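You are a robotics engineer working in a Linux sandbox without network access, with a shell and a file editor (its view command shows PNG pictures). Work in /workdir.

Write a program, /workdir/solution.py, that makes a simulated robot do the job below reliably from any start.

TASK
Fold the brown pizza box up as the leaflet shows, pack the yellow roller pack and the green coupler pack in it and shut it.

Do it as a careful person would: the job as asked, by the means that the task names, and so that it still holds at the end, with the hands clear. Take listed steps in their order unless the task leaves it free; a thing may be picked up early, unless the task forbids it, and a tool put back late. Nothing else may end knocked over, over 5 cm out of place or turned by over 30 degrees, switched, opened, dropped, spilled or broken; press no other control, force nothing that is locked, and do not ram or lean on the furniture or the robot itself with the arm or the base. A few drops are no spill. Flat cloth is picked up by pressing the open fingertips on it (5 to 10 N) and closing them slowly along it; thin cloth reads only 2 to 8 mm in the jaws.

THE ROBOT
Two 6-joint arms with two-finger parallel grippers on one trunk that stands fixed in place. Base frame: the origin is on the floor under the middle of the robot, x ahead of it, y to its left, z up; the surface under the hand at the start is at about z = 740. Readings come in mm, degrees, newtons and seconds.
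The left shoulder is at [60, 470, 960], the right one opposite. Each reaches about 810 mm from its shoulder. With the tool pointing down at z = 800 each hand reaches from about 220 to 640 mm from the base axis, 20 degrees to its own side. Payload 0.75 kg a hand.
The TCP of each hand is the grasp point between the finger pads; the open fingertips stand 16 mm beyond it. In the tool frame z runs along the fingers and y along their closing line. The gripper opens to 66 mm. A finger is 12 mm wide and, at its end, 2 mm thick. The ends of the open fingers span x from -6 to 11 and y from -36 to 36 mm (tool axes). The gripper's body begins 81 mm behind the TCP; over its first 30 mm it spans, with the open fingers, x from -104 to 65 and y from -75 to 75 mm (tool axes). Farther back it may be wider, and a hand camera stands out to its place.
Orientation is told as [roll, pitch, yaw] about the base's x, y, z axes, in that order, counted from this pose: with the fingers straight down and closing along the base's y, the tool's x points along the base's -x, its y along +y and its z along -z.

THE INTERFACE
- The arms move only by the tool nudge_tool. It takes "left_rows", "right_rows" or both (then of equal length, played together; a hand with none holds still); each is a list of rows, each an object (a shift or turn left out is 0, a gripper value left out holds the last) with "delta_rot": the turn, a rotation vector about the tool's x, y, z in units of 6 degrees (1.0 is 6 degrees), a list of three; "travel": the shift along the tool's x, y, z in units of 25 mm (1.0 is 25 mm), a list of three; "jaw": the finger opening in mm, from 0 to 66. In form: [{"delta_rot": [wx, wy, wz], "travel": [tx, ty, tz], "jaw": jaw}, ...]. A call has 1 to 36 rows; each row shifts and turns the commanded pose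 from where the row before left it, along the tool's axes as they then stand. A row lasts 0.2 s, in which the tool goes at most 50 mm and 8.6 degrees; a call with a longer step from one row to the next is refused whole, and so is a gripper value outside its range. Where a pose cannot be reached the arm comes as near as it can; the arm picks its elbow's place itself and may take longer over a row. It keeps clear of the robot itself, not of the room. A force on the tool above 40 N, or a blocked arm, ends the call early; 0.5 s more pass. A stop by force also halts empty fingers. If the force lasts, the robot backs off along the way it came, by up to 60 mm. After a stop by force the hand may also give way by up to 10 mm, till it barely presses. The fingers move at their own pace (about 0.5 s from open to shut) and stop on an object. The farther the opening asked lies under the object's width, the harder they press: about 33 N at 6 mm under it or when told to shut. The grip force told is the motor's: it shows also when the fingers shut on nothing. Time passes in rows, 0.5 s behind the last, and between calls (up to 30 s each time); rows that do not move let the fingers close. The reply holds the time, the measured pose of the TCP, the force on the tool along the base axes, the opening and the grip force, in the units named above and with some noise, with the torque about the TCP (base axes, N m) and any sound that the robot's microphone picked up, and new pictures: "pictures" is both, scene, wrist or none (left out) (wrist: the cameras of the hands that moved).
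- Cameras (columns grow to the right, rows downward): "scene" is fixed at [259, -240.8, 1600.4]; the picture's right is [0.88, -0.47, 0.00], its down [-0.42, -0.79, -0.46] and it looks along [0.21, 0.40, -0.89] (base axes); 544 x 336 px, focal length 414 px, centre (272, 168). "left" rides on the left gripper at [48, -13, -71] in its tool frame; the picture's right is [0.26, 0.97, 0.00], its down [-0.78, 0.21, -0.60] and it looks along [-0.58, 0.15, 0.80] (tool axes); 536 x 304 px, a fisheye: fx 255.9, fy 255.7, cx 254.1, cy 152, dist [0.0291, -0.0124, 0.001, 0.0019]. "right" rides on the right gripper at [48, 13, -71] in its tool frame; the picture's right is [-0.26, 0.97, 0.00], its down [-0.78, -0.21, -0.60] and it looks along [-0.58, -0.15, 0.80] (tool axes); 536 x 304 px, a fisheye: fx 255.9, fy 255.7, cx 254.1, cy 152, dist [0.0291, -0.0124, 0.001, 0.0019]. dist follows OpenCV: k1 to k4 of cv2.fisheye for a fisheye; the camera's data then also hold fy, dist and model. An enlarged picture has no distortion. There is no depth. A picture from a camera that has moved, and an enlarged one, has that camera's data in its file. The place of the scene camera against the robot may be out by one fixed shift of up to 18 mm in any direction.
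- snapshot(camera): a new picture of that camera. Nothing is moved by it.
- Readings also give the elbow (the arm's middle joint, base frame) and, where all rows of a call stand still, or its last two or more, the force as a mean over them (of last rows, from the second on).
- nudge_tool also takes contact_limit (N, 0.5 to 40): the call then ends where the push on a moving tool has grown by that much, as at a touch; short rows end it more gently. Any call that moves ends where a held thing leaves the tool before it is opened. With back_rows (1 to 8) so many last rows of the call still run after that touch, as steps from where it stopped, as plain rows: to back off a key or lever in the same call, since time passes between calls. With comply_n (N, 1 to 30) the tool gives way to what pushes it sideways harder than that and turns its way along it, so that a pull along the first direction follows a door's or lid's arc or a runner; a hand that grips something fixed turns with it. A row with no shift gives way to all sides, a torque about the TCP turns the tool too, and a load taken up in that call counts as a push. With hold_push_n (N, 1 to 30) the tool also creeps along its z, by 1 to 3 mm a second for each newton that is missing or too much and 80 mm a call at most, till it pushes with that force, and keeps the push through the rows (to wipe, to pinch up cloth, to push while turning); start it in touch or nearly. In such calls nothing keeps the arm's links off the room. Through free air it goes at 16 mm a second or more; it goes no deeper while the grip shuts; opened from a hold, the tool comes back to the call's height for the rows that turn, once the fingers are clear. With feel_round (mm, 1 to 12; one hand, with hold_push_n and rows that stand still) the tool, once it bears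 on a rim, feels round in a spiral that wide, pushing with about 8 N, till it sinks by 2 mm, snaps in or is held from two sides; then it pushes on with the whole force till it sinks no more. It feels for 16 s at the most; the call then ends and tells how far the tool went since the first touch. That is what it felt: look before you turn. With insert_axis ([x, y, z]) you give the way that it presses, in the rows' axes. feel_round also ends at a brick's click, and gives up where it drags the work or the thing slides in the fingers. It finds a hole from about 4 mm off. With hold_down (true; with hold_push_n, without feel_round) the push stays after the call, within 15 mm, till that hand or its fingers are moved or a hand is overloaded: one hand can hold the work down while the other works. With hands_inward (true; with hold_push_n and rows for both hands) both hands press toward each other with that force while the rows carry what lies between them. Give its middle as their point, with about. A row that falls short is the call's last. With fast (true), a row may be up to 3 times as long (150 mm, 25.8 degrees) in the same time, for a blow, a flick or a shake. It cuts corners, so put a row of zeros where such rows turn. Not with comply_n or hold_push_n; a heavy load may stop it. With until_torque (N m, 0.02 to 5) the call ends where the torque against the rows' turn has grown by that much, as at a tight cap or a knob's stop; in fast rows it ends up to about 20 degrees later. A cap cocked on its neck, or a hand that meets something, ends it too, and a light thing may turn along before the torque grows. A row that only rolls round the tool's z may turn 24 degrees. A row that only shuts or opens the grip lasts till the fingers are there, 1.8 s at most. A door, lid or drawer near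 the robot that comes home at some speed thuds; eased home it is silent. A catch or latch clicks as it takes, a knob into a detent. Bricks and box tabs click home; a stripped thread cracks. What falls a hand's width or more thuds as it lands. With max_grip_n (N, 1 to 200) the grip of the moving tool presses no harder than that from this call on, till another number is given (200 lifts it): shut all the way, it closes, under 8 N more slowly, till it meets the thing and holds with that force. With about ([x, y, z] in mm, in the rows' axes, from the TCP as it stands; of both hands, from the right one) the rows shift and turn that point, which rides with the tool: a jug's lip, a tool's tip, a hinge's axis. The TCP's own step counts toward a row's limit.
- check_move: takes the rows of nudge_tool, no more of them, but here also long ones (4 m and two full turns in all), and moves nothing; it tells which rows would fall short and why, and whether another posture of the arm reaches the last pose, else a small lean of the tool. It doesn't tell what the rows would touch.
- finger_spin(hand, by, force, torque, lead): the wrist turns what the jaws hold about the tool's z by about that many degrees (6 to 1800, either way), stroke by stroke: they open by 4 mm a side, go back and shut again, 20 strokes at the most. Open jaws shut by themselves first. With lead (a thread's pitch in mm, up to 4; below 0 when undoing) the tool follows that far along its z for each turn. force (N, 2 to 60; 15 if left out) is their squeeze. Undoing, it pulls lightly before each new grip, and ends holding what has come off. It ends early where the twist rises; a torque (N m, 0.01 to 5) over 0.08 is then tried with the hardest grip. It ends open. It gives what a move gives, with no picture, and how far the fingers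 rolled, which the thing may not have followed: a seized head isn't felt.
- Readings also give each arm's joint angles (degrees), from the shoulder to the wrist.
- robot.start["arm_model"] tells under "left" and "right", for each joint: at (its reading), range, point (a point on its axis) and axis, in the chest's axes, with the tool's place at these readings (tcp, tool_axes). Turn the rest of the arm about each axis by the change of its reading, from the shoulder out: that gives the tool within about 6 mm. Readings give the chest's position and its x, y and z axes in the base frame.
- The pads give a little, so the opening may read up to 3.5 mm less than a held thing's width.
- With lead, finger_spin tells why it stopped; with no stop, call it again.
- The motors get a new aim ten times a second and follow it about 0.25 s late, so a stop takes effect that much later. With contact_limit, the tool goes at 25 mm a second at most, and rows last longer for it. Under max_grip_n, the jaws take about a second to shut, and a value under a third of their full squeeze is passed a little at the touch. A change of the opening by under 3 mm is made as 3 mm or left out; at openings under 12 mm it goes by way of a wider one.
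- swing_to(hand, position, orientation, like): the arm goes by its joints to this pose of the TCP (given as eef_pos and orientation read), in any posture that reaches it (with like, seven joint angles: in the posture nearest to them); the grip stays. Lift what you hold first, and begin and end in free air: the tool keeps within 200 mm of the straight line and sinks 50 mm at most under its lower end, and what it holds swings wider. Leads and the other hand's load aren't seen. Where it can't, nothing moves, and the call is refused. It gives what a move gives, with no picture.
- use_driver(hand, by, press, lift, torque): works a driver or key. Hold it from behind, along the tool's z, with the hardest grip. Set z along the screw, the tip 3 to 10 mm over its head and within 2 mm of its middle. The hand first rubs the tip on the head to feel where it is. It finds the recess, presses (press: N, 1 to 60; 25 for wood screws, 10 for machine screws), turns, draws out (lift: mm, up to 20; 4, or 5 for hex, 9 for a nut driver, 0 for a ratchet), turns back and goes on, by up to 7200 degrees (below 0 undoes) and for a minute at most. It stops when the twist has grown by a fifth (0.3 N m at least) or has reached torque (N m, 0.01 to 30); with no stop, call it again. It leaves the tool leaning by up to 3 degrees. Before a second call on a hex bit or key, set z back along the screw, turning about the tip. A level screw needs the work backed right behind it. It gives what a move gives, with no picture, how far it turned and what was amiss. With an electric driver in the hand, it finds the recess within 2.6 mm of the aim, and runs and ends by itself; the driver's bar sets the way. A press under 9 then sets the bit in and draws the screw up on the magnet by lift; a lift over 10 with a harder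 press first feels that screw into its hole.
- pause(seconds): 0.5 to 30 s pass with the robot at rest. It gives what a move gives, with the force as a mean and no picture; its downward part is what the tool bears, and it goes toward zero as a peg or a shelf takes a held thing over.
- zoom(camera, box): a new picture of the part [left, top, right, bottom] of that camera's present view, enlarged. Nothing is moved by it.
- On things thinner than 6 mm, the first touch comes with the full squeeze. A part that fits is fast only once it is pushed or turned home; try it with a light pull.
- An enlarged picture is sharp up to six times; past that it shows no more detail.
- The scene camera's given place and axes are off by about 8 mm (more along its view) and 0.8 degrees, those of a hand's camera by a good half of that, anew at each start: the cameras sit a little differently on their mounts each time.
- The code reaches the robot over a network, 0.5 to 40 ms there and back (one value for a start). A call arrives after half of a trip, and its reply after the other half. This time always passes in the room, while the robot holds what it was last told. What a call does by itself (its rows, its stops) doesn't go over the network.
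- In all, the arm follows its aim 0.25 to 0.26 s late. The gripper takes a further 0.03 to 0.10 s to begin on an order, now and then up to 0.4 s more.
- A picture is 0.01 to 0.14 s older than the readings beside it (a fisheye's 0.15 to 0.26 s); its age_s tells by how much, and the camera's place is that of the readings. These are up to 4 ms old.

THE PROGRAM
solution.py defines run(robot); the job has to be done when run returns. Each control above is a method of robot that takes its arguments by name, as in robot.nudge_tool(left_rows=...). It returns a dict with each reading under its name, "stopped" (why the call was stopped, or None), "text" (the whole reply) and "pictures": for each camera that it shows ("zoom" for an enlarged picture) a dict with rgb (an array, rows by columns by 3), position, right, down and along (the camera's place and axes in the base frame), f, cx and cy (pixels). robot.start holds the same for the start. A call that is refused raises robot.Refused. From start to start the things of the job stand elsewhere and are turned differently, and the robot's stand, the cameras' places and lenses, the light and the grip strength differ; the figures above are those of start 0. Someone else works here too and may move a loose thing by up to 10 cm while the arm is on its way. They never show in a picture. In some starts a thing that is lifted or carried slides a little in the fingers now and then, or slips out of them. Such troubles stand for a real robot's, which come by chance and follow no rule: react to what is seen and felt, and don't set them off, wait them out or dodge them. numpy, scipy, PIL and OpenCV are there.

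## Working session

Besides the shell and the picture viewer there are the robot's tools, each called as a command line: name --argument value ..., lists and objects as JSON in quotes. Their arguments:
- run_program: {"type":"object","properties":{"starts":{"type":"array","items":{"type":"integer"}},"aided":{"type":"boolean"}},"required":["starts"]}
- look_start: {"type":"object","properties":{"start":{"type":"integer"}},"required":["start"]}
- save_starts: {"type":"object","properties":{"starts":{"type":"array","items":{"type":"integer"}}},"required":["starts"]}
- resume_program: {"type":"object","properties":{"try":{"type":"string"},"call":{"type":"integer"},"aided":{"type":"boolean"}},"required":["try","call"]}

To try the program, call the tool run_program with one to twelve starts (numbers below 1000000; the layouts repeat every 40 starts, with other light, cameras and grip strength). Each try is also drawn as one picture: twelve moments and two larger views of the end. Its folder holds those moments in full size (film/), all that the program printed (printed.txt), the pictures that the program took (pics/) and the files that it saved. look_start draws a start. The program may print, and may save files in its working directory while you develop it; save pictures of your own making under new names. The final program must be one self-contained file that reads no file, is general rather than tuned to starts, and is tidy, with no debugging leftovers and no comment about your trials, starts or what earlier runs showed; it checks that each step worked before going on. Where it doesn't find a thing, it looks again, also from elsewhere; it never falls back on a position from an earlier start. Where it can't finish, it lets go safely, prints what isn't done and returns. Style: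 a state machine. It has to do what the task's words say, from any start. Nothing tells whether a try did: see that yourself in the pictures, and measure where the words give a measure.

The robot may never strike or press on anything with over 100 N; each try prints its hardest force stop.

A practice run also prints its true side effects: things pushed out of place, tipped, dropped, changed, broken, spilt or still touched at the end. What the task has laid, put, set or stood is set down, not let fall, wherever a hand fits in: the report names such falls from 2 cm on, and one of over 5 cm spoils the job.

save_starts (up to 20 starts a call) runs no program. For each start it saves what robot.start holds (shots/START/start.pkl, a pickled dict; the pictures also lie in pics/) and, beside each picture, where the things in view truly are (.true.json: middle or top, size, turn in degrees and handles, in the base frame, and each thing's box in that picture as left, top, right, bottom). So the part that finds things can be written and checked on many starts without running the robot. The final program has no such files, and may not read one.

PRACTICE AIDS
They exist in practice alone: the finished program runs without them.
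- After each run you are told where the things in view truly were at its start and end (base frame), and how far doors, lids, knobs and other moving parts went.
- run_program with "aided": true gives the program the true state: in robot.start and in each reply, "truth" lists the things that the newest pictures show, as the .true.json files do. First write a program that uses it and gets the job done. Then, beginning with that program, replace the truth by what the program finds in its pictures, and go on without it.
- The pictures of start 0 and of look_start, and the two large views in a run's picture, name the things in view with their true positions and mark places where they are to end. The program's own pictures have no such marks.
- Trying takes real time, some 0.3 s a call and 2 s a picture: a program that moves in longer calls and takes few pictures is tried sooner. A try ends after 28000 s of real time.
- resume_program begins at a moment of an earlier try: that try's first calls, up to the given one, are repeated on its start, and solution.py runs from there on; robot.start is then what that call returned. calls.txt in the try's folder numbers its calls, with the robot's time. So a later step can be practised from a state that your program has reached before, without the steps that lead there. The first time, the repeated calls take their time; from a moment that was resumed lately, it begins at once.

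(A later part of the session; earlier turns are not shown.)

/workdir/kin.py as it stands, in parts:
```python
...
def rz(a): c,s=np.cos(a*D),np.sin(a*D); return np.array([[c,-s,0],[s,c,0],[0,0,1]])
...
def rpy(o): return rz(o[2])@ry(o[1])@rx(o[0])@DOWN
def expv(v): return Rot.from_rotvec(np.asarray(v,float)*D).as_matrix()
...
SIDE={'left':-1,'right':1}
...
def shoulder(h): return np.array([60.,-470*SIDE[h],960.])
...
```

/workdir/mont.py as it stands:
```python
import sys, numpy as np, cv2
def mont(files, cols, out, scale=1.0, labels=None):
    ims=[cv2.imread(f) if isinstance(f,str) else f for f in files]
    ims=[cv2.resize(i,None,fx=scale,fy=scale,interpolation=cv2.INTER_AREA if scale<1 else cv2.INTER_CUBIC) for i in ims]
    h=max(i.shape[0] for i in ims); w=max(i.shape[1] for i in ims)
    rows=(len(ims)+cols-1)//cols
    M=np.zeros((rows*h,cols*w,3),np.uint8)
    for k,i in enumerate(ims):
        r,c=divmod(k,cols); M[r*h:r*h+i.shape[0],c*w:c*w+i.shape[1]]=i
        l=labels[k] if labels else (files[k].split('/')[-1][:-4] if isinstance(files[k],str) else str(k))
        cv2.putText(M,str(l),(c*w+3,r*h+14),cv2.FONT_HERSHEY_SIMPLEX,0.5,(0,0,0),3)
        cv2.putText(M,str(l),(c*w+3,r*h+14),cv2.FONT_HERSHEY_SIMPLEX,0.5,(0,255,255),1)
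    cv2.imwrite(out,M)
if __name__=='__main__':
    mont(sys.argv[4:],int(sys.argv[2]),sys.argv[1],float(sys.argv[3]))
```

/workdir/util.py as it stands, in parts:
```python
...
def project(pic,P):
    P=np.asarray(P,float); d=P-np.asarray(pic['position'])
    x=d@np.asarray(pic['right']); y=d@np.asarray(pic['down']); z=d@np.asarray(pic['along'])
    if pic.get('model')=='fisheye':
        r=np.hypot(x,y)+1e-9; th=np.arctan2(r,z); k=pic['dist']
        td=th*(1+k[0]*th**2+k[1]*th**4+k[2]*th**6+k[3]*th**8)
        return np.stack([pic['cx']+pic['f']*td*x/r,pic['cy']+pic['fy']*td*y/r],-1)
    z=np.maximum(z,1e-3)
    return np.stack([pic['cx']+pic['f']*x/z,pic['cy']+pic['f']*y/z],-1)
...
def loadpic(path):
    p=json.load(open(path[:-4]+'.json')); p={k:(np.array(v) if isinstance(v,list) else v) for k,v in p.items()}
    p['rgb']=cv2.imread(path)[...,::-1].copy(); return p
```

View /workdir/view/a.png

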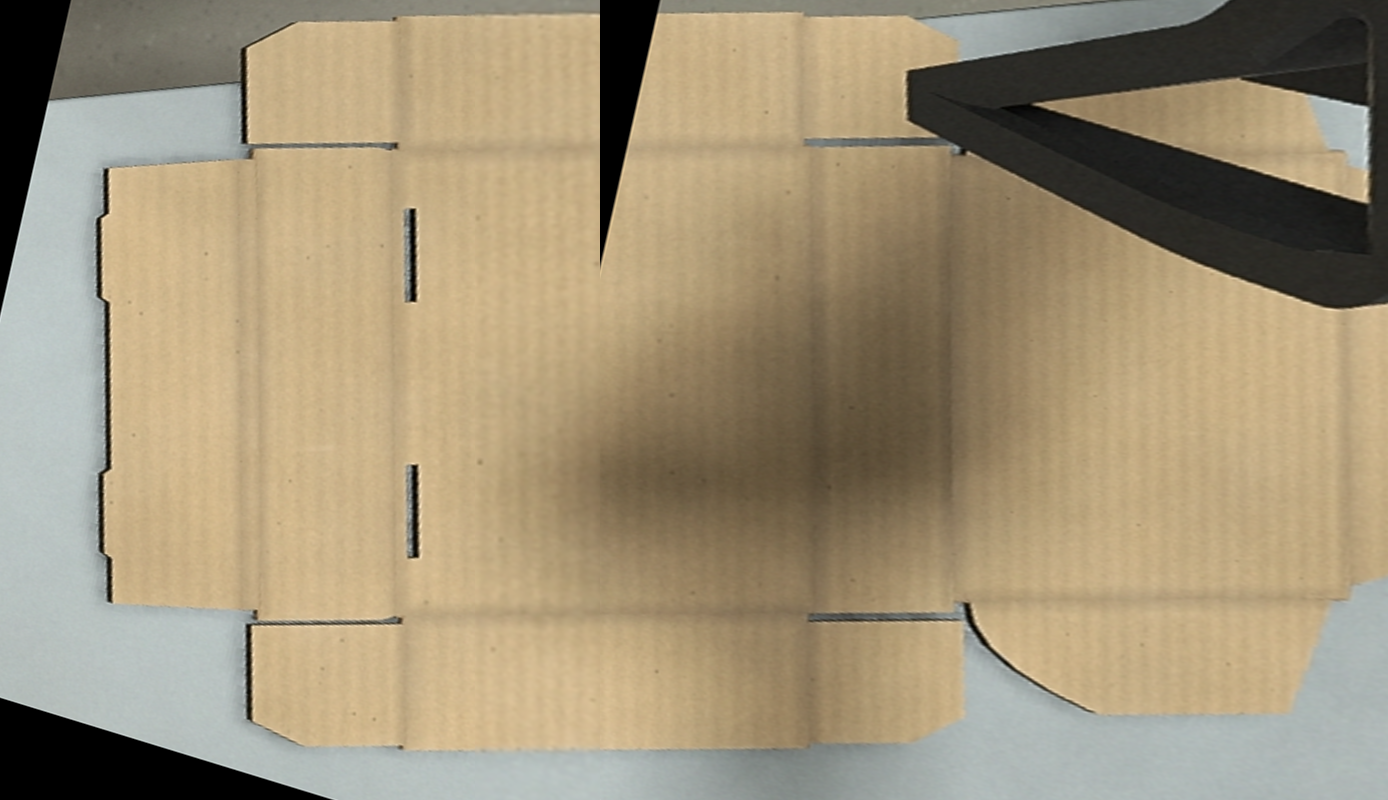

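```bash
cd /workdir; cat > fitlib.py <<'E'
from util import *
from kin import *
from scipy.optimize import least_squares, minimize
HALF=np.array([(0,-192.3),(32.5,-192.3),(34.5,-195.3),(66,-195.3),(68,-192.3),(85.6,-192.3),(88.8,-134.6),(94.7,-137.5),(131.8,-137.5),(142.4,-117.3),(142.4,-78.5),(144.5,-78.5),
 (144.5,78.5),(142.4,78.5),(142.4,117.3),(131.8,137.5),(94.7,137.5),(87.5,140.5),(96,143.5),(105,150.5),(114,160.5),(123,174),(132,191.5),(132,266),(87.5,281.5),(87.5,288),(81,288),(72,332),(0,332)])
def outline(H=HALF): return np.vstack([H,(H*[-1,1])[::-1][1:-1]])
def samples(poly,step=6,z=3):
    P=[];T=[];I=[]
    for i,(a,b) in enumerate(zip(poly,np.roll(poly,-1,0))):
        L=np.linalg.norm(b-a)
        if L<8: continue
        n=max(1,int((L-4)/step)); 
        for t in (2+(np.arange(n)+.5)/n*(L-4))/L: P.append(np.r_[a+(b-a)*t,z]); T.append(np.r_[(b-a)/L,0]); I.append((i,t))
    return np.array(P),np.array(T),np.array(I)
def interp(F,uv):
    sh=uv.shape[:-1]; m=(uv.reshape(1,-1,2)-0.5).astype(np.float32)
    if m.shape[1]>30000:
        return np.concatenate([interp(F,uv.reshape(-1,2)[i:i+30000]) for i in range(0,m.shape[1],30000)]).reshape(sh+F.shape[2:])
    return cv2.remap(F,m[...,0],m[...,1],cv2.INTER_LINEAR,borderMode=cv2.BORDER_CONSTANT,borderValue=0).reshape(sh+F.shape[2:])
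def moved(pic,x,pivot=None):
    R=expv(x[3:]); q=dict(pic)
    for k in ('right','down','along'): q[k]=R@pic[k]
    c=pic['position'] if pivot is None else pivot
    q['position']=c+R@(pic['position']-c)+x[:3]; return q
def fingermask(h):
    m=np.ones((304,536),np.uint8)
    P={'left':[[(0,118),(176,80),(184,88),(182,112),(105,280),(100,304),(0,304)],[(318,135),(329,114),(420,185),(490,195),(536,290),(536,304),(335,304)]],
       'right':[[(0,185),(60,165),(168,99),(183,122),(162,304),(0,304)],[(336,56),(536,70),(536,304),(440,304),(335,88)]]}[h]
    for p in P: cv2.fillPoly(m,[np.array(p,np.int32)],0)
    v,u=np.mgrid[:304,:536]; m[np.hypot(u-254,v-152)>275]=0
    return cv2.erode(m,np.ones((5,5),np.uint8),borderValue=0).astype(np.float32)
def edges(pic,F,M,W,T,rng):
    uv=project(pic,W); t=project(pic,W+T)-uv; t/=np.linalg.norm(t,axis=1)[:,None]; n=np.c_[t[:,1],-t[:,0]]
    o=project(pic,W+np.cross(T,[0,0,1]))-uv; n*=np.sign((n*o).sum(1))[:,None]
    s=np.arange(-rng-1,rng+1.01,0.5); pts=uv[:,None]+s[None,:,None]*n[:,None]
    v=sum(interp(F,pts+k*t[:,None]) for k in (-1,0,1))/3; ok=interp(M,pts)>0.99
    g=v[:,:-2]-v[:,2:]; g[~(ok[:,:-2]&ok[:,2:])]=0; s=s[1:-1]
    i=np.clip(g.argmax(1),1,len(s)-2); r=np.arange(len(W)); a,b,c=g[r,i-1],g[r,i],g[r,i+1]
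    d=s[i]+0.5*np.clip(0.5*(a-c)/np.minimum(a-2*b+c,-1e-6),-1,1)
    return uv+d[:,None]*n,n,(b>7)&ok[:,len(s)//2]&(a>0)&(c>0)
def fitcam(pic,h,W,T,x0=None):
    rgb=pic['rgb'].astype(np.float32); F=rgb[...,0]-rgb[...,2]; M=fingermask(h) if h in SIDE else np.ones_like(F)
    if x0 is None:
        Fb=cv2.GaussianBlur(F*M,(0,0),2.0); N=np.cross(T,[0,0,1]); best=(-1e9,)
        for a in np.arange(-7,7.1,1):
            for b in np.arange(-7,7.1,1):
                for c in (-4,0,4):
                    x=np.r_[0,0,0,a*pic['right']+b*pic['down']+c*pic['along']]; q=moved(pic,x)
                    ui,uo=project(q,W-5*N),project(q,W+5*N)
                    sc=np.sum((interp(Fb,ui)-interp(Fb,uo))*interp(M,ui)*interp(M,uo))
                    if sc>best[0]: best=(sc,x)
        x0=best[1]
    x=x0
    for rng in (9,6,4,2.5,2):
        e,n,ok=edges(moved(pic,x),cv2.GaussianBlur(F,(0,0),0.7),M,W,T,rng)
        f=lambda x: np.r_[((project(moved(pic,x),W[ok])-e[ok])*n[ok]).sum(1),x[:3]/60]
        s=least_squares(f,x,loss='cauchy',f_scale=rng/5); x=s.x
    return x,ok,e,n,s
E
cat > t1.py <<'E'
from fitlib import *
import glob
np.set_printoptions(precision=1,suppress=True,linewidth=200)
P,T,I=samples(outline()); B=rz(-4.7); o=np.array([380.3,126.3,740])
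W=P@B.T+o; TW=T@B.T
rec=[r for r in pickle.load(open('runs/005_start6/rec.pkl','rb')) if r['what']=='snapshot'][2:]
fs=sorted(glob.glob('runs/005_start6/pics/*left.png'))[1:]+sorted(glob.glob('runs/005_start6/pics/*right.png'))[3:]
allrec=pickle.load(open('runs/005_start6/rec.pkl','rb'))
ims=[];data=[]
for f,r in zip(fs,rec):
    h='left' if 'left' in f else 'right'; pic=loadpic(f)
    rr=[a for a in allrec if a['n']==r['n']-1][0]['r']; p=np.array(rr[h+'_eef_pos']); R=rpy(rr[h+'_orientation']); q=np.array(rr[h+'_joint angles'])[[0,1,3,4,5,6]]
    x,ok,e,n,s=fitcam(pic,h,W,TW)
    dp=x[:3]+(expv(x[3:])-np.eye(3))@(p-pic['position'])
    print(h[0],q,'cam',R.T@x[:3],'rot',R.T@x[3:],'tcp w',dp,'t',R.T@dp,ok.sum(),round(float(np.median(abs(s.fun))),2))
    data.append(dict(h=h,f=f,p=p,R=R,q=q,x=x,ok=ok,e=e,n=n,rr=rr))
    im=pic['rgb'][...,::-1].copy()
    for u,k in zip(project(moved(pic,x),W),ok): cv2.circle(im,(int(u[0]),int(u[1])),1,(0,255,0) if k else (0,0,255),-1)
    ims.append(im)
pickle.dump(data,open('cal6.pkl','wb'))
mont(ims[::5],3,'view/a.png')
E
python3 t1.py
```

```text
l [ 49.5  22.9  86.8   2.8  54.9 124.8] cam [  9.   -1.5 -16.6] rot [ 0.4  0.3 -0.8] tcp w [-3.3 -5.6 17.8] t [  9.5  -1.4 -16.3] 103 0.21
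l [ 52.2  -6.7 130.9   0.4  49.3  -0.3] cam [  9.4  -6.4 -12.8] rot [-0.3 -1.7 -1.1] tcp w [-9.7  4.2 13.3] t [  7.7  -5.2 -14.2] 134 0.11
l [ 49.1   0.4 113.4  21.4  33.3 114.9] cam [  8.7   1.3 -17.3] rot [ 1.   0.  -0.7] tcp w [-6.3  2.1 18. ] t [  8.9   0.6 -17. ] 113 0.19
l [ 42.8  -8.7 128.6   3.9  55.8   5. ] cam [ 10.1  -7.6 -13. ] rot [-0.  -1.9 -0.8] tcp w [-10.9   0.5  14.3] t [  8.1  -6.9 -14.4] 160 0.15
l [ 46.3  -6.  127.8  12.8  50.2  23.1] cam [ 11.9  -4.  -13.5] rot [ 0.2 -1.7 -0.9] tcp w [-10.5   2.7  14.7] t [ 10.2  -3.5 -14.8] 147 0.14
l [62.7 20.9 85.3  5.  65.7 95.7] cam [  9.7  -2.4 -17.5] rot [ 0.9  0.3 -0.7] tcp w [-6.6 -5.2 18.2] t [ 10.1  -2.9 -17.1] 125 0.1
l [ 48.6  35.3  65.9   1.9  71.8 128.8] cam [  9.3  -0.9 -16.3] rot [ 0.5  0.6 -0.7] tcp w [-1.6 -8.4 16.8] t [ 10.2  -1.  -15.8] 129 0.2
l [ 24.2  -5.1 146.3  76.8  36.    4.6] cam [  8.   -0.2 -15. ] rot [ 0.1 -2.  -1.3] tcp w [-7.2  8.3 13.7] t [  6.1   0.7 -16.5] 73 0.13
l [ 58.   25.7  88.1   1.9  63.7 103.3] cam [ 11.8  -0.4 -14.7] rot [ 1.2 -0.1 -1. ] tcp w [-7.5 -8.5 15. ] t [ 11.9  -1.  -14.6] 107 0.12
l [ 57.8  27.1  76.3  -3.6  64.7 147.9] cam [  9.2   1.5 -16.4] rot [ 0.1  0.7 -0.6] tcp w [-4.5 -7.7 16.6] t [ 10.1   1.8 -15.9] 124 0.14
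l [ 57.    6.2 117.5  -0.7  50.   68.6] cam [ 11.2  -4.5 -15.9] rot [ 0.6 -0.5 -0.9] tcp w [-10.9  -5.1  15.9] t [ 10.9  -4.4 -16.1] 105 0.15
l [  28.5   12.1  107.8    3.9   50.2 -115. ] cam [  7.7  -6.6 -16.1] rot [-1.7 -0.3 -0.9] tcp w [ 1.3  9.9 15.9] t [  7.5  -4.  -16.8] 105 0.13
l [ 22.   10.9 101.2  42.6  60.1  85.5] cam [ 10.6   5.7 -17. ] rot [ 2.2 -0.3 -0.3] tcp w [-4.4  2.9 19.4] t [ 10.3   3.5 -16.9] 95 0.11
l [ 42.9  -5.3 140.4  -3.1  34.7   2.7] cam [  7.3  -6.9 -15.9] rot [ 0.1 -1.7 -2.8] tcp w [-10.3   2.1  15.7] t [  6.   -4.9 -17.2] 142 0.16
l [ 62.3  12.6 120.9 -28.9  25.9 115.7] cam [ 12.1  -0.8 -16. ] rot [ 0.6 -0.4 -0.8] tcp w [-15.4  -2.8  12.5] t [ 11.8  -0.8 -16.2] 86 0.14
l [ 55.8  23.4  92.8   3.8  58.6 104.3] cam [ 12.2  -0.1 -15.5] rot [ 1.  -0.2 -0.6] tcp w [-7.3 -8.2 16.4] t [ 12.2  -0.8 -15.5] 105 0.11
l [ 38.6  13.6 100.7  21.   60.3  77.6] cam [ 12.3   0.9 -13.2] rot [ 1.8 -1.  -0.7] tcp w [-5.5 -3.9 16.4] t [ 11.3  -0.5 -13.7] 97 0.11
l [ 64.5  19.6 107.  -16.8  34.6 101.1] cam [ 10.8  -1.9 -16.8] rot [ 0.7 -0.  -0.7] tcp w [-13.8  -2.7  14.4] t [ 10.9  -2.2 -16.7] 95 0.12
l [ 37.6  23.9  83.2  12.4  66.5 123.2] cam [  8.1  -2.9 -16.1] rot [ 0.4  0.7 -0.7] tcp w [ 3.3 -5.2 17.1] t [  9.   -2.9 -15.5] 114 0.13
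l [  12.4   10.4  112.6   12.    51.7 -131.7] cam [  4.5  -8.2 -15.8] rot [-2.6  0.2 -0.9] tcp w [-0.5  9.5 14.8] t [  4.9  -4.5 -16.3] 115 0.17
l [ 33.7  -5.2 139.1  56.1  28.3  40.8] cam [  8.1   5.5 -13.2] rot [ 1.5 -2.5  1.4] tcp w [-7.5  6.3 12.5] t [  5.    2.7 -14.9] 72 0.13
l [ 48.7   4.5 125.    9.   46.5  20.7] cam [ 11.1  -4.7 -14. ] rot [ 0.2 -1.8 -1.1] tcp w [-9.6  1.8 15.6] t [  9.3  -4.1 -15.4] 144 0.17
r [ 60.   21.4 103.9  -9.5  42.8 -30.5] cam [ 2.8 -9.4 -0.6] rot [-3.3  0.   1.2] tcp w [ 6.4 -2.4  1. ] t [ 3.1 -6.2  0.1] 168 0.13
r [53.1 31.9 81.6 22.  54.6 -7. ] cam [ -5.8 -11.   -6.6] rot [-2.7  0.5 -0.1] tcp w [ 9.6 -2.8  3.9] t [-5.2 -7.5 -5.7] 109 0.08
r [ 49.   33.   81.5  -9.2  51.9 -86.4] cam [3.  0.3 2.5] rot [-2.5 -3.2  0.6] tcp w [-2.2 -1.6 -1. ] t [-0.7  2.8  0.3] 125 0.1
r [ 54.9  42.   67.1 -12.2  53.1 -76.8] cam [ 5.1 -0.2  2.2] rot [-2.9 -2.7  0.6] tcp w [-0.2 -3.2 -1.1] t [1.9 2.8 0.4] 107 0.07
r [ 55.5  35.2  69.7  -1.4  72.3 -50.6] cam [ 3.8 -8.9  3.8] rot [-4.1 -1.6 -0.2] tcp w [ 4.1 -0.6 -2.9] t [ 1.8 -3.6  3.1] 145 0.11
r [ 60.3  57.   27.5   3.4  76.7 135.3] cam [-20.3   4.   -0.8] rot [ 3.8 -0.4 -0.4] tcp w [  5.1 -20.1  -3.7] t [-21.   -0.3  -2.1] 65 0.08
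r [68.3 37.5 72.5  0.3 67.2 62.8] cam [-16.  -11.5  -2.6] rot [0.8 3.2 0.1] tcp w [ 13.  -11.5  -0.2] t [-11.9 -12.6  -0.2] 112 0.14
r [63.7 20.4 90.9 19.6 44.5 71.9] cam [-17.   -4.   -2.9] rot [1.7 1.5 1. ] tcp w [ 11.7 -11.1  -4. ] t [-14.9  -7.   -2.2] 103 0.13
r [ 43.4  29.   81.6   5.4  65.5 -62.7] cam [ 0.2 -7.  -1.2] rot [-3.4 -2.6 -0.1] tcp w [1.9 3.3 3.1] t [-3.  -2.7 -2.8] 155 0.12
r [ 74.5  38.9  80.8 -37.1  30.5 136.4] cam [-23.8  -4.1   5.2] rot [ 2.8 -2.3  1. ] tcp w [ 18.7 -20.1  -4.1] t [-26.3  -8.3   2.5] 79 0.16
r [ 68.3  48.4  55.3  -6.9  53.2 115.8] cam [-19.1  -3.    0.6] rot [ 2.8 -0.3  0.3] tcp w [  9.5 -17.9  -3.6] t [-19.5  -6.8  -0.4] 76 0.14
r [ 68.9  45.9  47.3  -3.7  64.9 118.1] cam [-21.4  -6.8   9.4] rot [ 4.2 -0.5 -0.2] tcp w [  8.  -20.6 -14.1] t [-22.1 -11.8   7.8] 78 0.11
r [ 69.8  34.8  62.4  -0.1  65.2 106.7] cam [-20.   -4.7   0.4] rot [ 3.1  0.9 -0.1] tcp w [ 10.2 -17.4  -4.4] t [-18.9  -8.5   0.4] 91 0.11
r [ 67.5  38.7  73.1  -7.3  44.8 110.3] cam [-19.6  -1.8  -1.3] rot [ 2.8 -0.2  0.8] tcp w [ 11.4 -17.1  -0.9] t [-19.6  -6.   -2.2] 70 0.18
r [ 43.1  21.  100.9  58.8  50.5  22.3] cam [-14.9   0.5  -8.8] rot [-1.5  1.9  0.4] tcp w [13.5 -4.7  1.1] t [-12.4   2.1  -6.9] 125 0.1
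r [ 71.6  45.8  42.5  -1.   75.9 105.5] cam [-19.4  -7.8  -3.2] rot [ 2.6  1.1 -0.7] tcp w [  9.3 -19.1  -1. ] t [-18.3 -10.5  -2.9] 85 0.07
r [ 53.3  20.2 103.9   5.   41.  -44.3] cam [ 1.  -9.4  1.6] rot [-3.5 -0.8  1. ] tcp w [ 6.1  0.5 -0.8] t [ 0.2 -6.   1.6] 165 0.1
r [ 75.7  49.9  53.4 -16.7  43.9 132. ] cam [-23.1   0.9   1.7] rot [ 2.9 -1.4  0.9] tcp w [ 14.9 -19.2  -5.1] t [-24.6  -3.4  -0.2] 85 0.07
r [63.1 40.1 57.9 17.6 56.4 76. ] cam [-17.9  -7.4  -2. ] rot [1.6 1.7 0.4] tcp w [ 11.5 -13.   -6.7] t [-15.7  -9.8  -1.1] 102 0.11
r [60.9 19.6 99.1 15.1 48.3  3.5] cam [ -8.3 -12.8  -5.3] rot [-2.5  1.6  0.8] tcp w [11.9 -3.1  2. ] t [ -6.1 -10.3  -3.5] 122 0.11
r [ 59.2  27.4 101.2 -59.4  21.3 -42.1] cam [10.8  1.7  2.5] rot [-2.1  0.8  2. ] tcp w [10.7 -7.4 -0. ] t [12.2  2.8  3.6] 132 0.1
r [ 57.7  16.3 105.4 -12.6  43.5 -38.1] cam [ 2.9 -7.4  2. ] rot [-3.2 -0.4  0.8] tcp w [ 5.1 -1.3 -1.2] t [ 2.6 -4.1  2.4] 166 0.13
```

View /workdir/view/a.png

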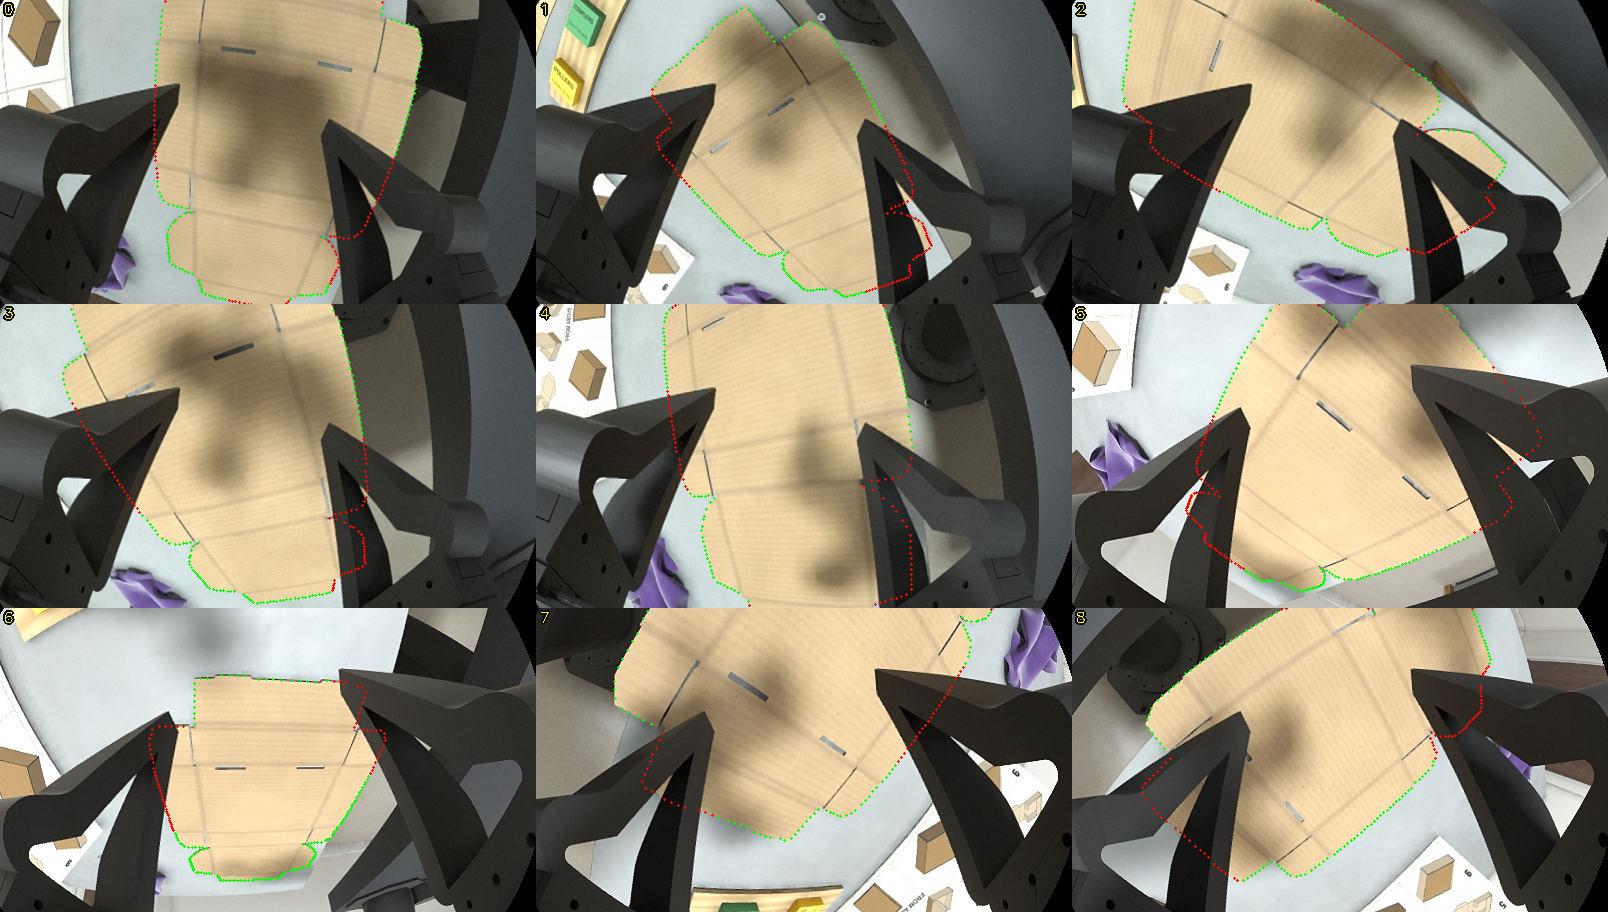

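```bash
cd /workdir; cat > t2.py <<'E'
from fitlib import *
np.set_printoptions(precision=2,suppress=True,linewidth=200)
data=pickle.load(open('cal6.pkl','rb'))
for d in data:
    d['pic']=loadpic(d['f']); d['q']=ik(d['h'],d['p'],d['R'])
    pic=d['pic']; d['mp']=d['R'].T@(pic['position']-d['p']); d['mR']=d['R'].T@np.array([pic['right'],pic['down'],pic['along']]).T
    d['tau']=jac(d['h'],d['q']).T@np.r_[np.array(d['rr'][d['h']+'_contact_force'])/1000,d['rr'][d['h']+'_moment']]
for h in SIDE:
    print(h,np.mean([d['mp'] for d in data if d['h']==h],0),np.std([d['mp'] for d in data if d['h']==h],0)); print(np.round(np.mean([d['mR'] for d in data if d['h']==h],0),4).tolist())
def grav(h,q):
    p,R,ax,pts=fk(h,q,True)
    ms=[(0.8,(pts[1]+pts[2])/2*0+pts[1]*0.3+pts[2]*0.7,2),(0.7,pts[2]*0.5+pts[3]*0.5,4),(0.9,pts[3]+R[:,2]*85,6)]
    t=np.zeros(6)
    for m,c,k in ms: t[:k]+=np.cross(ax[:k],c-pts[:k])@[0,0,-9.81*m]/1000
    return t
for d in data: d['g']=grav(d['h'],d['q'])
def run(mode,H=HALF,quiet=False,x0=None):
    P,T,I=samples(outline()); 
    def cam(d,a):
        q=d['q']+a[:6]
        if 'g' in mode: q=q+a[12:18]*d['g']
        if 't' in mode: q=q+a[18:24]*d['tau']
        if 's' in mode: q=q+a[24:30]*(d['q']-[50,20,90,0,50,50])/100
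        p,R=fk(d['h'],q)
        if 'b' in mode: p=p+a[30:33]
        C=R@expv(a[9:12])@d['mR']
        return dict(d['pic'],position=p+R@(d['mp']+a[6:9]),right=C[:,0],down=C[:,1],along=C[:,2])
    def f(x):
        out=[]; PP=P
        if 'o' in mode:
            poly=outline(HALF+x[69:].reshape(-1,2)*np.c_[HALF[:,0]>0,np.ones(len(HALF))]); i=I[:,0].astype(int)
            PP=np.c_[poly[i]+(np.roll(poly,-1,0)[i]-poly[i])*I[:,1:],P[:,2]]; out.append(x[69:]/2)
        W=PP@rz(-4.7+x[68]).T+[380.3+x[66],126.3+x[67],740]
        for d in data:
            a=x[:33] if d['h']=='left' else x[33:66]
            out.append(((project(cam(d,a),W[d['ok']])-d['e'][d['ok']])*d['n'][d['ok']]).sum(1))
        return np.concatenate(out+[x[:66]/10,x[66:68]*5,x[68:69]*5])
    n=69+(2*len(HALF) if 'o' in mode else 0)
    s=least_squares(f,np.zeros(n) if x0 is None else np.r_[x0,np.zeros(n-len(x0))],loss='soft_l1',f_scale=0.5,max_nfev=25)
    print(mode,'median',np.median(abs(s.fun)).round(3),'cost',round(s.cost),s.x[66:69])
    for a in (s.x[:33],s.x[33:66]): print('  off',a[:6],'mount',a[6:12],*[(k,a[i:j]) for k,i,j in (('g',12,18),('t',18,24),('s',24,30),('b',30,33)) if k in mode])
    if 'o' in mode: print(np.round(HALF+s.x[69:].reshape(-1,2),1).tolist())
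    return s.x[:69]
x=run('')
for m in ['g','t','gt','gts','gtb','gtbo']: run(m,x0=x)
print(np.array([d['tau'] for d in data])[::4]); print(np.array([d['g'] for d in data])[::6])
E
time python3 t2.py | sed 's/array//g'
```

```text
left [ 43.71 -11.31 -65.41] [0.41 0.35 0.18]
[[0.2555, -0.7759, -0.5767], [0.9668, 0.2049, 0.1526], [-0.0003, -0.5966, 0.8025]]
right [ 48.26  12.96 -71.08] [0.49 0.31 0.19]
[[-0.2566, -0.7756, -0.5766], [0.9665, -0.2059, -0.1532], [0.0001, -0.5966, 0.8025]]
 median 0.521 cost 1537 [-2.15 -4.12 -0.87]
  off [  0.48  -0.32   0.58   0.74  -1.47 -33.07] mount [ -6.98 -28.8  -15.62  -0.54  -0.45 -33.11]
  off [-1.5  -0.6   0.59  2.9   2.55  0.26] mount [-5.95 -4.08  1.67 -0.01 -1.21 -2.01]
g median 0.533 cost 1467 [-3.58 -2.56 -0.74]
  off [  0.48  -1.07   0.77   0.71  -1.61 -33.06] mount [ -6.99 -29.25 -15.27  -0.5   -0.4  -33.23] ('g', ([0.  , 0.05, 0.11, 0.32, 0.41, 0.  ]))
  off [-1.35 -0.06 -1.18  2.93  2.46 -0.43] mount [-6.21 -4.02  3.64 -0.14 -1.17 -1.37] ('g', ([-0.  , -0.1 ,  0.53,  0.79,  0.3 , -0.  ]))
t median 0.538 cost 1212 [-0.19 -0.58 -0.82]
  off [  0.01  -0.34   0.68   0.73  -1.51 -38.2 ] mount [ -9.84 -31.12 -16.47  -0.53  -0.38 -37.84] ('t', ([ 0.12,  0.04,  0.03,  0.04, -0.02,  3.7 ]))
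  off [-1.47  0.15 -0.54  2.85  2.8   9.85] mount [ -5.48 -10.9    0.81  -0.19  -1.11 -11.6 ] ('t', ([ 0.05,  0.14, -0.1 ,  0.26,  0.09, -2.35]))
gt median 0.501 cost 1170 [-2.49 -0.01 -0.74]
  off [  0.15  -1.14   0.87   0.74  -1.61 -42.17] mount [-13.19 -34.01 -15.86  -0.5   -0.32 -42.02] ('g', ([-0.  ,  0.05,  0.11,  0.71,  0.27,  0.  ])) ('t', ([ 0.1 ,  0.05,  0.02, -0.1 , -0.  ,  3.32]))
  off [-1.28 -0.42 -1.04  2.84  2.74 18.86] mount [ -5.85 -17.43   1.89  -0.36  -0.98 -20.5 ] ('g', ([0.  , 0.03, 0.24, 0.66, 0.16, 0.  ])) ('t', ([ 0.04,  0.14, -0.12,  0.28,  0.12, -2.45]))
gts median 0.451 cost 1038 [-1.94 -0.77 -0.79]
  off [  0.18  -4.08   0.89   0.76  -1.3  -27.45] mount [ -3.03 -23.99 -14.52  -0.45  -0.43 -27.28] ('g', ([ 0.  ,  0.52, -0.07, -0.21,  0.46, -0.  ])) ('t', ([ 0.08,  0.04,  0.02, -0.04,  0.02,  3.41])) ('s', ([ 0.48, -4.1 ,  0.98, -0.76,  0.6 ,  0.02]))
  off [-1.31 -3.85  3.29  2.89  2.58  1.25] mount [-5.68 -5.1   1.55 -0.23 -1.06 -3.04] ('g', ([-0.  ,  0.57, -1.02, -1.54,  0.53, -0.  ])) ('t', ([ 0.02,  0.12, -0.09,  0.47,  0.06, -2.53])) ('s', ([-0.64, -6.58, -2.16, -1.89, -0.79, -0.07]))
gtb median 0.491 cost 1133 [-0.01  0.01 -0.25]
  off [ -0.06  -0.54   0.74   0.72  -2.02 -35.89] mount [ -8.98 -30.57  -9.29  -0.48  -0.41 -36.03] ('g', ([-0.  ,  0.01,  0.16,  1.23,  0.98,  0.  ])) ('t', ([ 0.03,  0.01,  0.03,  0.05, -0.04,  3.33])) ('b', ([-0.07, -0.23,  8.77]))
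  off [-0.69  0.27 -1.27  2.84  2.61  2.99] mount [-6.4  -5.5   3.69 -0.22 -1.04 -4.54] ('g', ([0.  , 0.  , 0.21, 0.67, 0.2 , 0.  ])) ('t', ([ 0.04,  0.13, -0.12,  0.32,  0.11, -2.43])) ('b', ([ 7.77, -4.64,  4.29]))
gtbo median 0.443 cost 1041 [-0.07  0.15 -0.19]
  off [ -0.01  -0.43   0.86   0.72  -2.12 -37.33] mount [ -9.55 -32.64  -9.4   -0.52  -0.42 -37.55] ('g', ([-0.  , -0.01,  0.11,  1.16,  1.2 ,  0.  ])) ('t', ([ 0.01,  0.02,  0.04,  0.11, -0.04,  2.97])) ('b', ([-0.68,  1.79, 10.37]))
  off [-0.71  0.17 -0.99  2.84  2.57  2.3 ] mount [-5.62 -5.35  3.53 -0.26 -1.01 -3.96] ('g', ([-0.  ,  0.01,  0.13,  0.92,  0.47,  0.  ])) ('t', ([ 0.03,  0.13, -0.12,  0.19,  0.1 , -2.5 ])) ('b', ([ 7.33, -5.  ,  5.67]))
[[0.0, -192.9], [32.5, -192.9], [34.5, -196.0], [66.1, -196.1], [68.1, -193.0], [86.7, -192.9], [89.6, -134.5], [94.7, -138.3], [133.5, -138.5], [143.8, -117.8], [143.6, -78.5], [145.6, -78.4], [145.8, 78.8], [143.8, 78.6], [143.6, 120.1], [133.3, 140.3], [94.5, 139.9], [87.1, 142.6], [95.9, 144.2], [105.2, 150.1], [114.5, 160.0], [123.3, 173.6], [132.8, 192.3], [132.6, 266.5], [87.8, 283.7], [87.5, 288.0], [83.0, 287.8], [70.9, 335.5], [-0.0, 335.9]]
[[ 0.29  0.44  3.07  0.11  2.16  0.03]
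 [-0.01  0.36  2.25 -0.3   1.42 -0.03]
 [-0.17  0.84  3.31 -0.15  1.87  0.  ]
 [ 0.21  1.85  0.57 -0.14 -0.48  0.02]
 [-0.13  0.24 -2.37  0.17 -1.88 -0.03]
 [-0.86  0.74 -1.79  0.06 -1.07 -0.1 ]
 [ 0.3   0.2   2.23  0.32  1.63  0.09]
 [ 0.03  0.68 -2.35 -0.12 -2.28 -0.06]
 [-0.59  1.21  3.82 -0.1   2.77 -0.05]
 [-1.57  0.98 -2.2   0.22 -2.02 -0.1 ]
 [-0.32  2.59  1.11 -0.28 -0.2  -0.02]]
[[ 0.    7.31  3.66 -0.03  0.2  -0.  ]
 [ 0.    8.41  3.7  -0.02  0.09 -0.  ]
 [ 0.    6.01  3.58 -0.41  0.01  0.  ]
 [ 0.    7.33  3.61 -0.14  0.08 -0.  ]
 [ 0.    8.05  3.53  0.09  0.17  0.  ]
 [ 0.    7.68  3.5  -0.06  0.05 -0.  ]
 [ 0.    6.82  3.37 -0.42 -0.1   0.  ]
 [ 0.    7.38  3.34  0.18  0.11 -0.  ]]
real	0m42.798s
user	0m58.980s
sys	0m0.269s
```

```bash
cd /workdir; cat > t3.py <<'E'
from fitlib import *
import fitlib
from scipy.sparse import lil_matrix
np.set_printoptions(precision=2,suppress=True,linewidth=200)
data=pickle.load(open('cal6.pkl','rb'))
B=rz(-4.7); o=np.array([380.3,126.3,740])
H=HALF.copy()
for d in data: d['pic']=loadpic(d['f'])
for it in range(3):
    P,T,I=samples(outline(H)); i=I[:,0].astype(int)
    for d in data: d['x'],d['ok'],d['e'],d['n'],s=fitcam(d['pic'],d['h'],P@B.T+o,T@B.T,d['x']); d['J']=s.jac
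    # linear BA
    nH=2*len(H); A=np.zeros((nH,nH)); b=np.zeros(nH); res=[]
    def W(dx):
        poly=outline(H+dx.reshape(-1,2)*np.c_[H[:,0]>0,np.ones(len(H))])
        return np.c_[poly[i]+(np.roll(poly,-1,0)[i]-poly[i])*I[:,1:],P[:,2]]@B.T+o
    Ws=[W(np.eye(nH)[k]*0.1) for k in range(nH)]; W0=W(np.zeros(nH))
    for d in data:
        f=lambda x,W: ((project(moved(d['pic'],x),W[d['ok']])-d['e'][d['ok']])*d['n'][d['ok']]).sum(1)
        r=f(d['x'],W0); w=1/np.sqrt(1+(r/0.3)**2); res.append(r)
        Jc=np.array([(f(d['x']+np.eye(6)[k]*0.01,W0)-r)/0.01 for k in range(6)]).T*w[:,None]
        Jh=np.array([(f(d['x'],Wk)-r)/0.1 for Wk in Ws]).T*w[:,None]
        Q=np.eye(len(r))-Jc@np.linalg.pinv(Jc); A+=Jh.T@Q@Jh; b-=Jh.T@Q@(r*w)
    A+=np.eye(nH)*0.03
    def con(c,v):
        global A,b
        r=np.zeros(nH)
        for k,x in c: r[k]=x
        A+=100*np.outer(r,r); b+=100*r*(v-r@H.ravel())
    con([(22,1)],144.9); con([(24,1)],144.9)
    for a,c in ((7,16),(8,15),(9,14),(10,13),(11,12)): con([(2*a+1,1),(2*c+1,1)],0); con([(2*a,1),(2*c,-1)],0)
    H=H+np.linalg.solve(A,b).reshape(-1,2)*np.c_[H[:,0]>0,np.ones(len(H))]
    print(np.median(abs(np.concatenate(res))))
print(np.round(H,1).tolist())
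P,T,I=samples(outline(H))
for d in data:
    d['x'],d['ok'],d['e'],d['n'],s=fitcam(d['pic'],d['h'],P@B.T+o,T@B.T,d['x']); d['J']=s.jac
    d['q']=ik(d['h'],d['p'],d['R']); pic=d['pic']
    d['tau']=jac(d['h'],d['q']).T@np.r_[np.array(d['rr'][d['h']+'_contact_force'])/1000,d['rr'][d['h']+'_moment']]
pickle.dump((H,data),open('cal6b.pkl','wb'))
E
python3 t3.py
cat > t4.py <<'E'
from fitlib import *
np.set_printoptions(precision=2,suppress=True,linewidth=200)
H,data=pickle.load(open('cal6b.pkl','rb'))
def grav(h,q):
    p,R,ax,pts=fk(h,q,True)
    ms=[(0.8,pts[1]*0.3+pts[2]*0.7,2),(0.7,pts[2]*0.5+pts[3]*0.5,4),(0.9,pts[3]+R[:,2]*85,6)]
    t=np.zeros(6)
    for m,c,k in ms: t[:k]+=np.cross(ax[:k],c-pts[:k])@[0,0,-9.81*m]/1000
    return t
for h in SIDE:
  DD=[d for d in data if d['h']==h]
  for mode in ['','b','t','g','gt','gtb','gtbr','S']:
    A=[];b=[];raw=[];names=None
    for d in DD:
        p,R,ax,pts=fk(h,d['q'],True); c=d['pic']['position']; g=grav(h,d['q'])
        J=np.vstack([np.cross(ax,c-pts).T*D,ax.T])
        cols={'off':J[:,:5],'mp':np.vstack([R,0*R]),'mr':np.vstack([0*R,R])}
        if 'b' in mode: cols['b']=np.vstack([np.eye(3),0*R])
        if 'r' in mode: cols['r']=np.vstack([np.cross(np.eye(3),c-shoulder(h)).T*D,np.eye(3)])[:,:2]
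        if 't' in mode: cols['t']=J*d['tau']
        if 'g' in mode: cols['g']=(J*g)[:,1:5]
        if 'S' in mode: cols['S']=J*(d['q']-[50,20,90,0,50,50])/100; cols['b']=np.vstack([np.eye(3),0*R])
        M=np.hstack(list(cols.values())); L=np.linalg.cholesky(np.linalg.inv(np.linalg.inv(d['J'].T@d['J'])*0.3**2*9+np.diag([.5,.5,.5,.1,.1,.1])**2)).T
        A.append(L@M); b.append(L@d['x']); raw.append((M,d['x'],R))
    A=np.vstack(A); b=np.concatenate(b); x=np.linalg.solve(A.T@A+np.eye(A.shape[1])*0.01,A.T@b)
    E=np.array([y-M@x for M,y,R in raw]); k=0; out=[]
    for n,v in cols.items(): out.append(f'{n}{x[k:k+v.shape[1]]}'); k+=v.shape[1]
    print(h,mode,'chi',round(np.mean((A@x-b)**2),2),'rms',np.sqrt((E**2).mean(0)),*out)
E
python3 t4.py
```

```text
0.12313155511555735
0.07405150032700818
0.07212229702998266
[[0.0, -193.0], [32.5, -193.0], [34.5, -195.9], [66.0, -195.9], [68.0, -193.0], [86.1, -192.9], [89.2, -134.6], [94.7, -138.5], [132.9, -138.5], [143.0, -118.3], [142.9, -78.6], [144.9, -78.4], [144.9, 78.4], [142.9, 78.6], [143.0, 118.3], [132.9, 138.6], [94.7, 138.5], [87.3, 141.1], [96.3, 143.3], [105.7, 149.6], [114.9, 159.8], [123.7, 173.7], [132.4, 191.0], [132.3, 264.4], [87.6, 282.0], [87.5, 288.0], [82.7, 288.3], [70.7, 333.6], [0.0, 333.7]]
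left  chi 4.33 rms [2.39 0.86 0.9  0.2  0.5  0.48] off[-0.01 -0.6   0.86  0.67 -1.43] mp[  9.56  -3.83 -15.63] mr[-0.44 -0.67 -0.51]
left b chi 3.95 rms [1.64 0.97 0.62 0.19 0.38 0.48] off[-0.54 -0.22  0.33  0.64 -1.35] mp[  9.37  -2.45 -14.32] mr[-0.49 -0.62 -0.01] b[-5.1  -1.02  1.25]
left t chi 3.15 rms [2.03 0.73 0.86 0.19 0.4  0.42] off[ 0.04 -0.64  0.92  0.6  -1.48] mp[  9.43  -3.84 -15.67] mr[-0.41 -0.64 -0.56] t[ 0.14 -0.07  0.05 -0.32 -0.05  8.15]
left g chi 4.05 rms [2.18 0.84 0.81 0.24 0.47 0.46] off[ 0.02 -1.11  0.94  0.63 -1.44] mp[  9.42  -4.03 -14.84] mr[-0.44 -0.57 -0.6 ] g[ 0.06 -0.    0.77  0.71]
left gt chi 3.05 rms [1.96 0.73 0.79 0.22 0.39 0.41] off[ 0.04 -0.91  0.97  0.61 -1.45] mp[  9.35  -3.87 -15.23] mr[-0.4  -0.59 -0.59] t[ 0.15 -0.06  0.03 -0.31 -0.03  8.  ] g[ 0.03 -0.01  0.66  0.25]
left gtb chi 2.82 rms [1.4  0.98 0.69 0.2  0.29 0.41] off[-0.64 -0.23  0.37  0.67 -1.43] mp[  9.52  -1.89 -13.57] mr[-0.44 -0.59  0.11] b[-5.   -2.27  2.25] t[ 0.17 -0.03  0.03 -0.27 -0.02  7.9 ] g[-0.02  0.05  0.79  0.18]
left gtbr chi 2.33 rms [0.92 0.84 0.58 0.17 0.19 0.39] off[-0.18  1.89 -0.19  0.94 -1.79] mp[  9.07  -2.66 -12.88] mr[-0.24 -0.29 -0.28] b[-3.73  0.54  4.43] r[-1.07 -1.65] t[ 0.14 -0.01 -0.01 -0.59  0.06  7.79] g[-0.03  0.25  2.75  0.48]
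left S chi 3.55 rms [1.54 1.3  0.64 0.22 0.36 0.45] off[-0.49 -0.08  0.44  0.71 -1.53] mp[  9.66  -2.42 -11.95] mr[-0.42 -0.66 -0.06] S[-0.25 -0.97 -0.62 -0.62 -0.89 -0.21] b[-5.23  0.14  5.01]
right  chi 6.48 rms [2.14 0.8  2.81 0.36 0.46 0.18] off[-1.63 -0.05 -0.28  3.1   2.62] mp[-5.91 -7.38  1.73] mr[ 0.01 -1.05 -2.92]
right b chi 5.03 rms [0.83 0.85 2.77 0.28 0.22 0.13] off[-0.39  0.07 -0.28  3.    2.68] mp[-6.36 -4.29  1.52] mr[-0.13 -1.15 -1.63] b[11.79 -5.87  1.11]
right t chi 4.06 rms [1.91 1.19 1.88 0.32 0.36 0.21] off[-1.7   0.22 -0.56  3.23  2.66] mp[-5.59 -6.9  -0.02] mr[-0.01 -1.05 -3.06] t[-0.05  0.16 -0.14  0.33  0.09 -1.1 ]
right g chi 5.73 rms [2.07 1.09 2.76 0.33 0.45 0.14] off[-1.69  1.27 -4.47  3.18  2.67] mp[-5.62 -7.13  1.67] mr[-0.08 -1.02 -3.04] g[-0.17  1.22  0.75 -1.18]
right gt chi 3.79 rms [2.06 1.18 1.96 0.29 0.4  0.17] off[-1.69  0.34 -2.64  3.21  2.68] mp[-5.54 -6.77  0.85] mr[-0.09 -0.99 -3.07] t[-0.04  0.14 -0.14  0.38  0.1  -1.34] g[-0.04  0.64  0.8  -0.49]
right gtb chi 2.79 rms [1.11 1.11 1.69 0.26 0.19 0.11] off[-0.55  0.36 -1.99  3.04  2.72] mp[-6.17 -3.98  1.05] mr[-0.2  -1.06 -1.86] b[ 9.56 -6.67  1.78] t[-0.01  0.12 -0.15  0.51  0.12 -1.34] g[ 0.01  0.35  0.47 -0.06]
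right gtbr chi 2.63 rms [1.02 1.06 1.64 0.24 0.18 0.12] off[-0.88  0.82 -1.75  2.74  2.63] mp[-5.94 -4.48  1.17] mr[-0.08 -0.96 -2.09] b[ 6.84 -5.14  2.57] r[0.75 0.14] t[-0.01  0.12 -0.16  0.35  0.12 -1.03] g[0.03 0.25 0.69 0.5 ]
right S chi 4.19 rms [0.98 1.11 2.44 0.31 0.24 0.11] off[-0.47 -0.53  0.74  3.02  2.24] mp[-5.24 -4.51  0.28] mr[-0.27 -1.01 -1.82] S[-0.48 -2.64 -2.54 -0.54 -0.85 -0.08] b[12.83 -1.77 -1.73]
```

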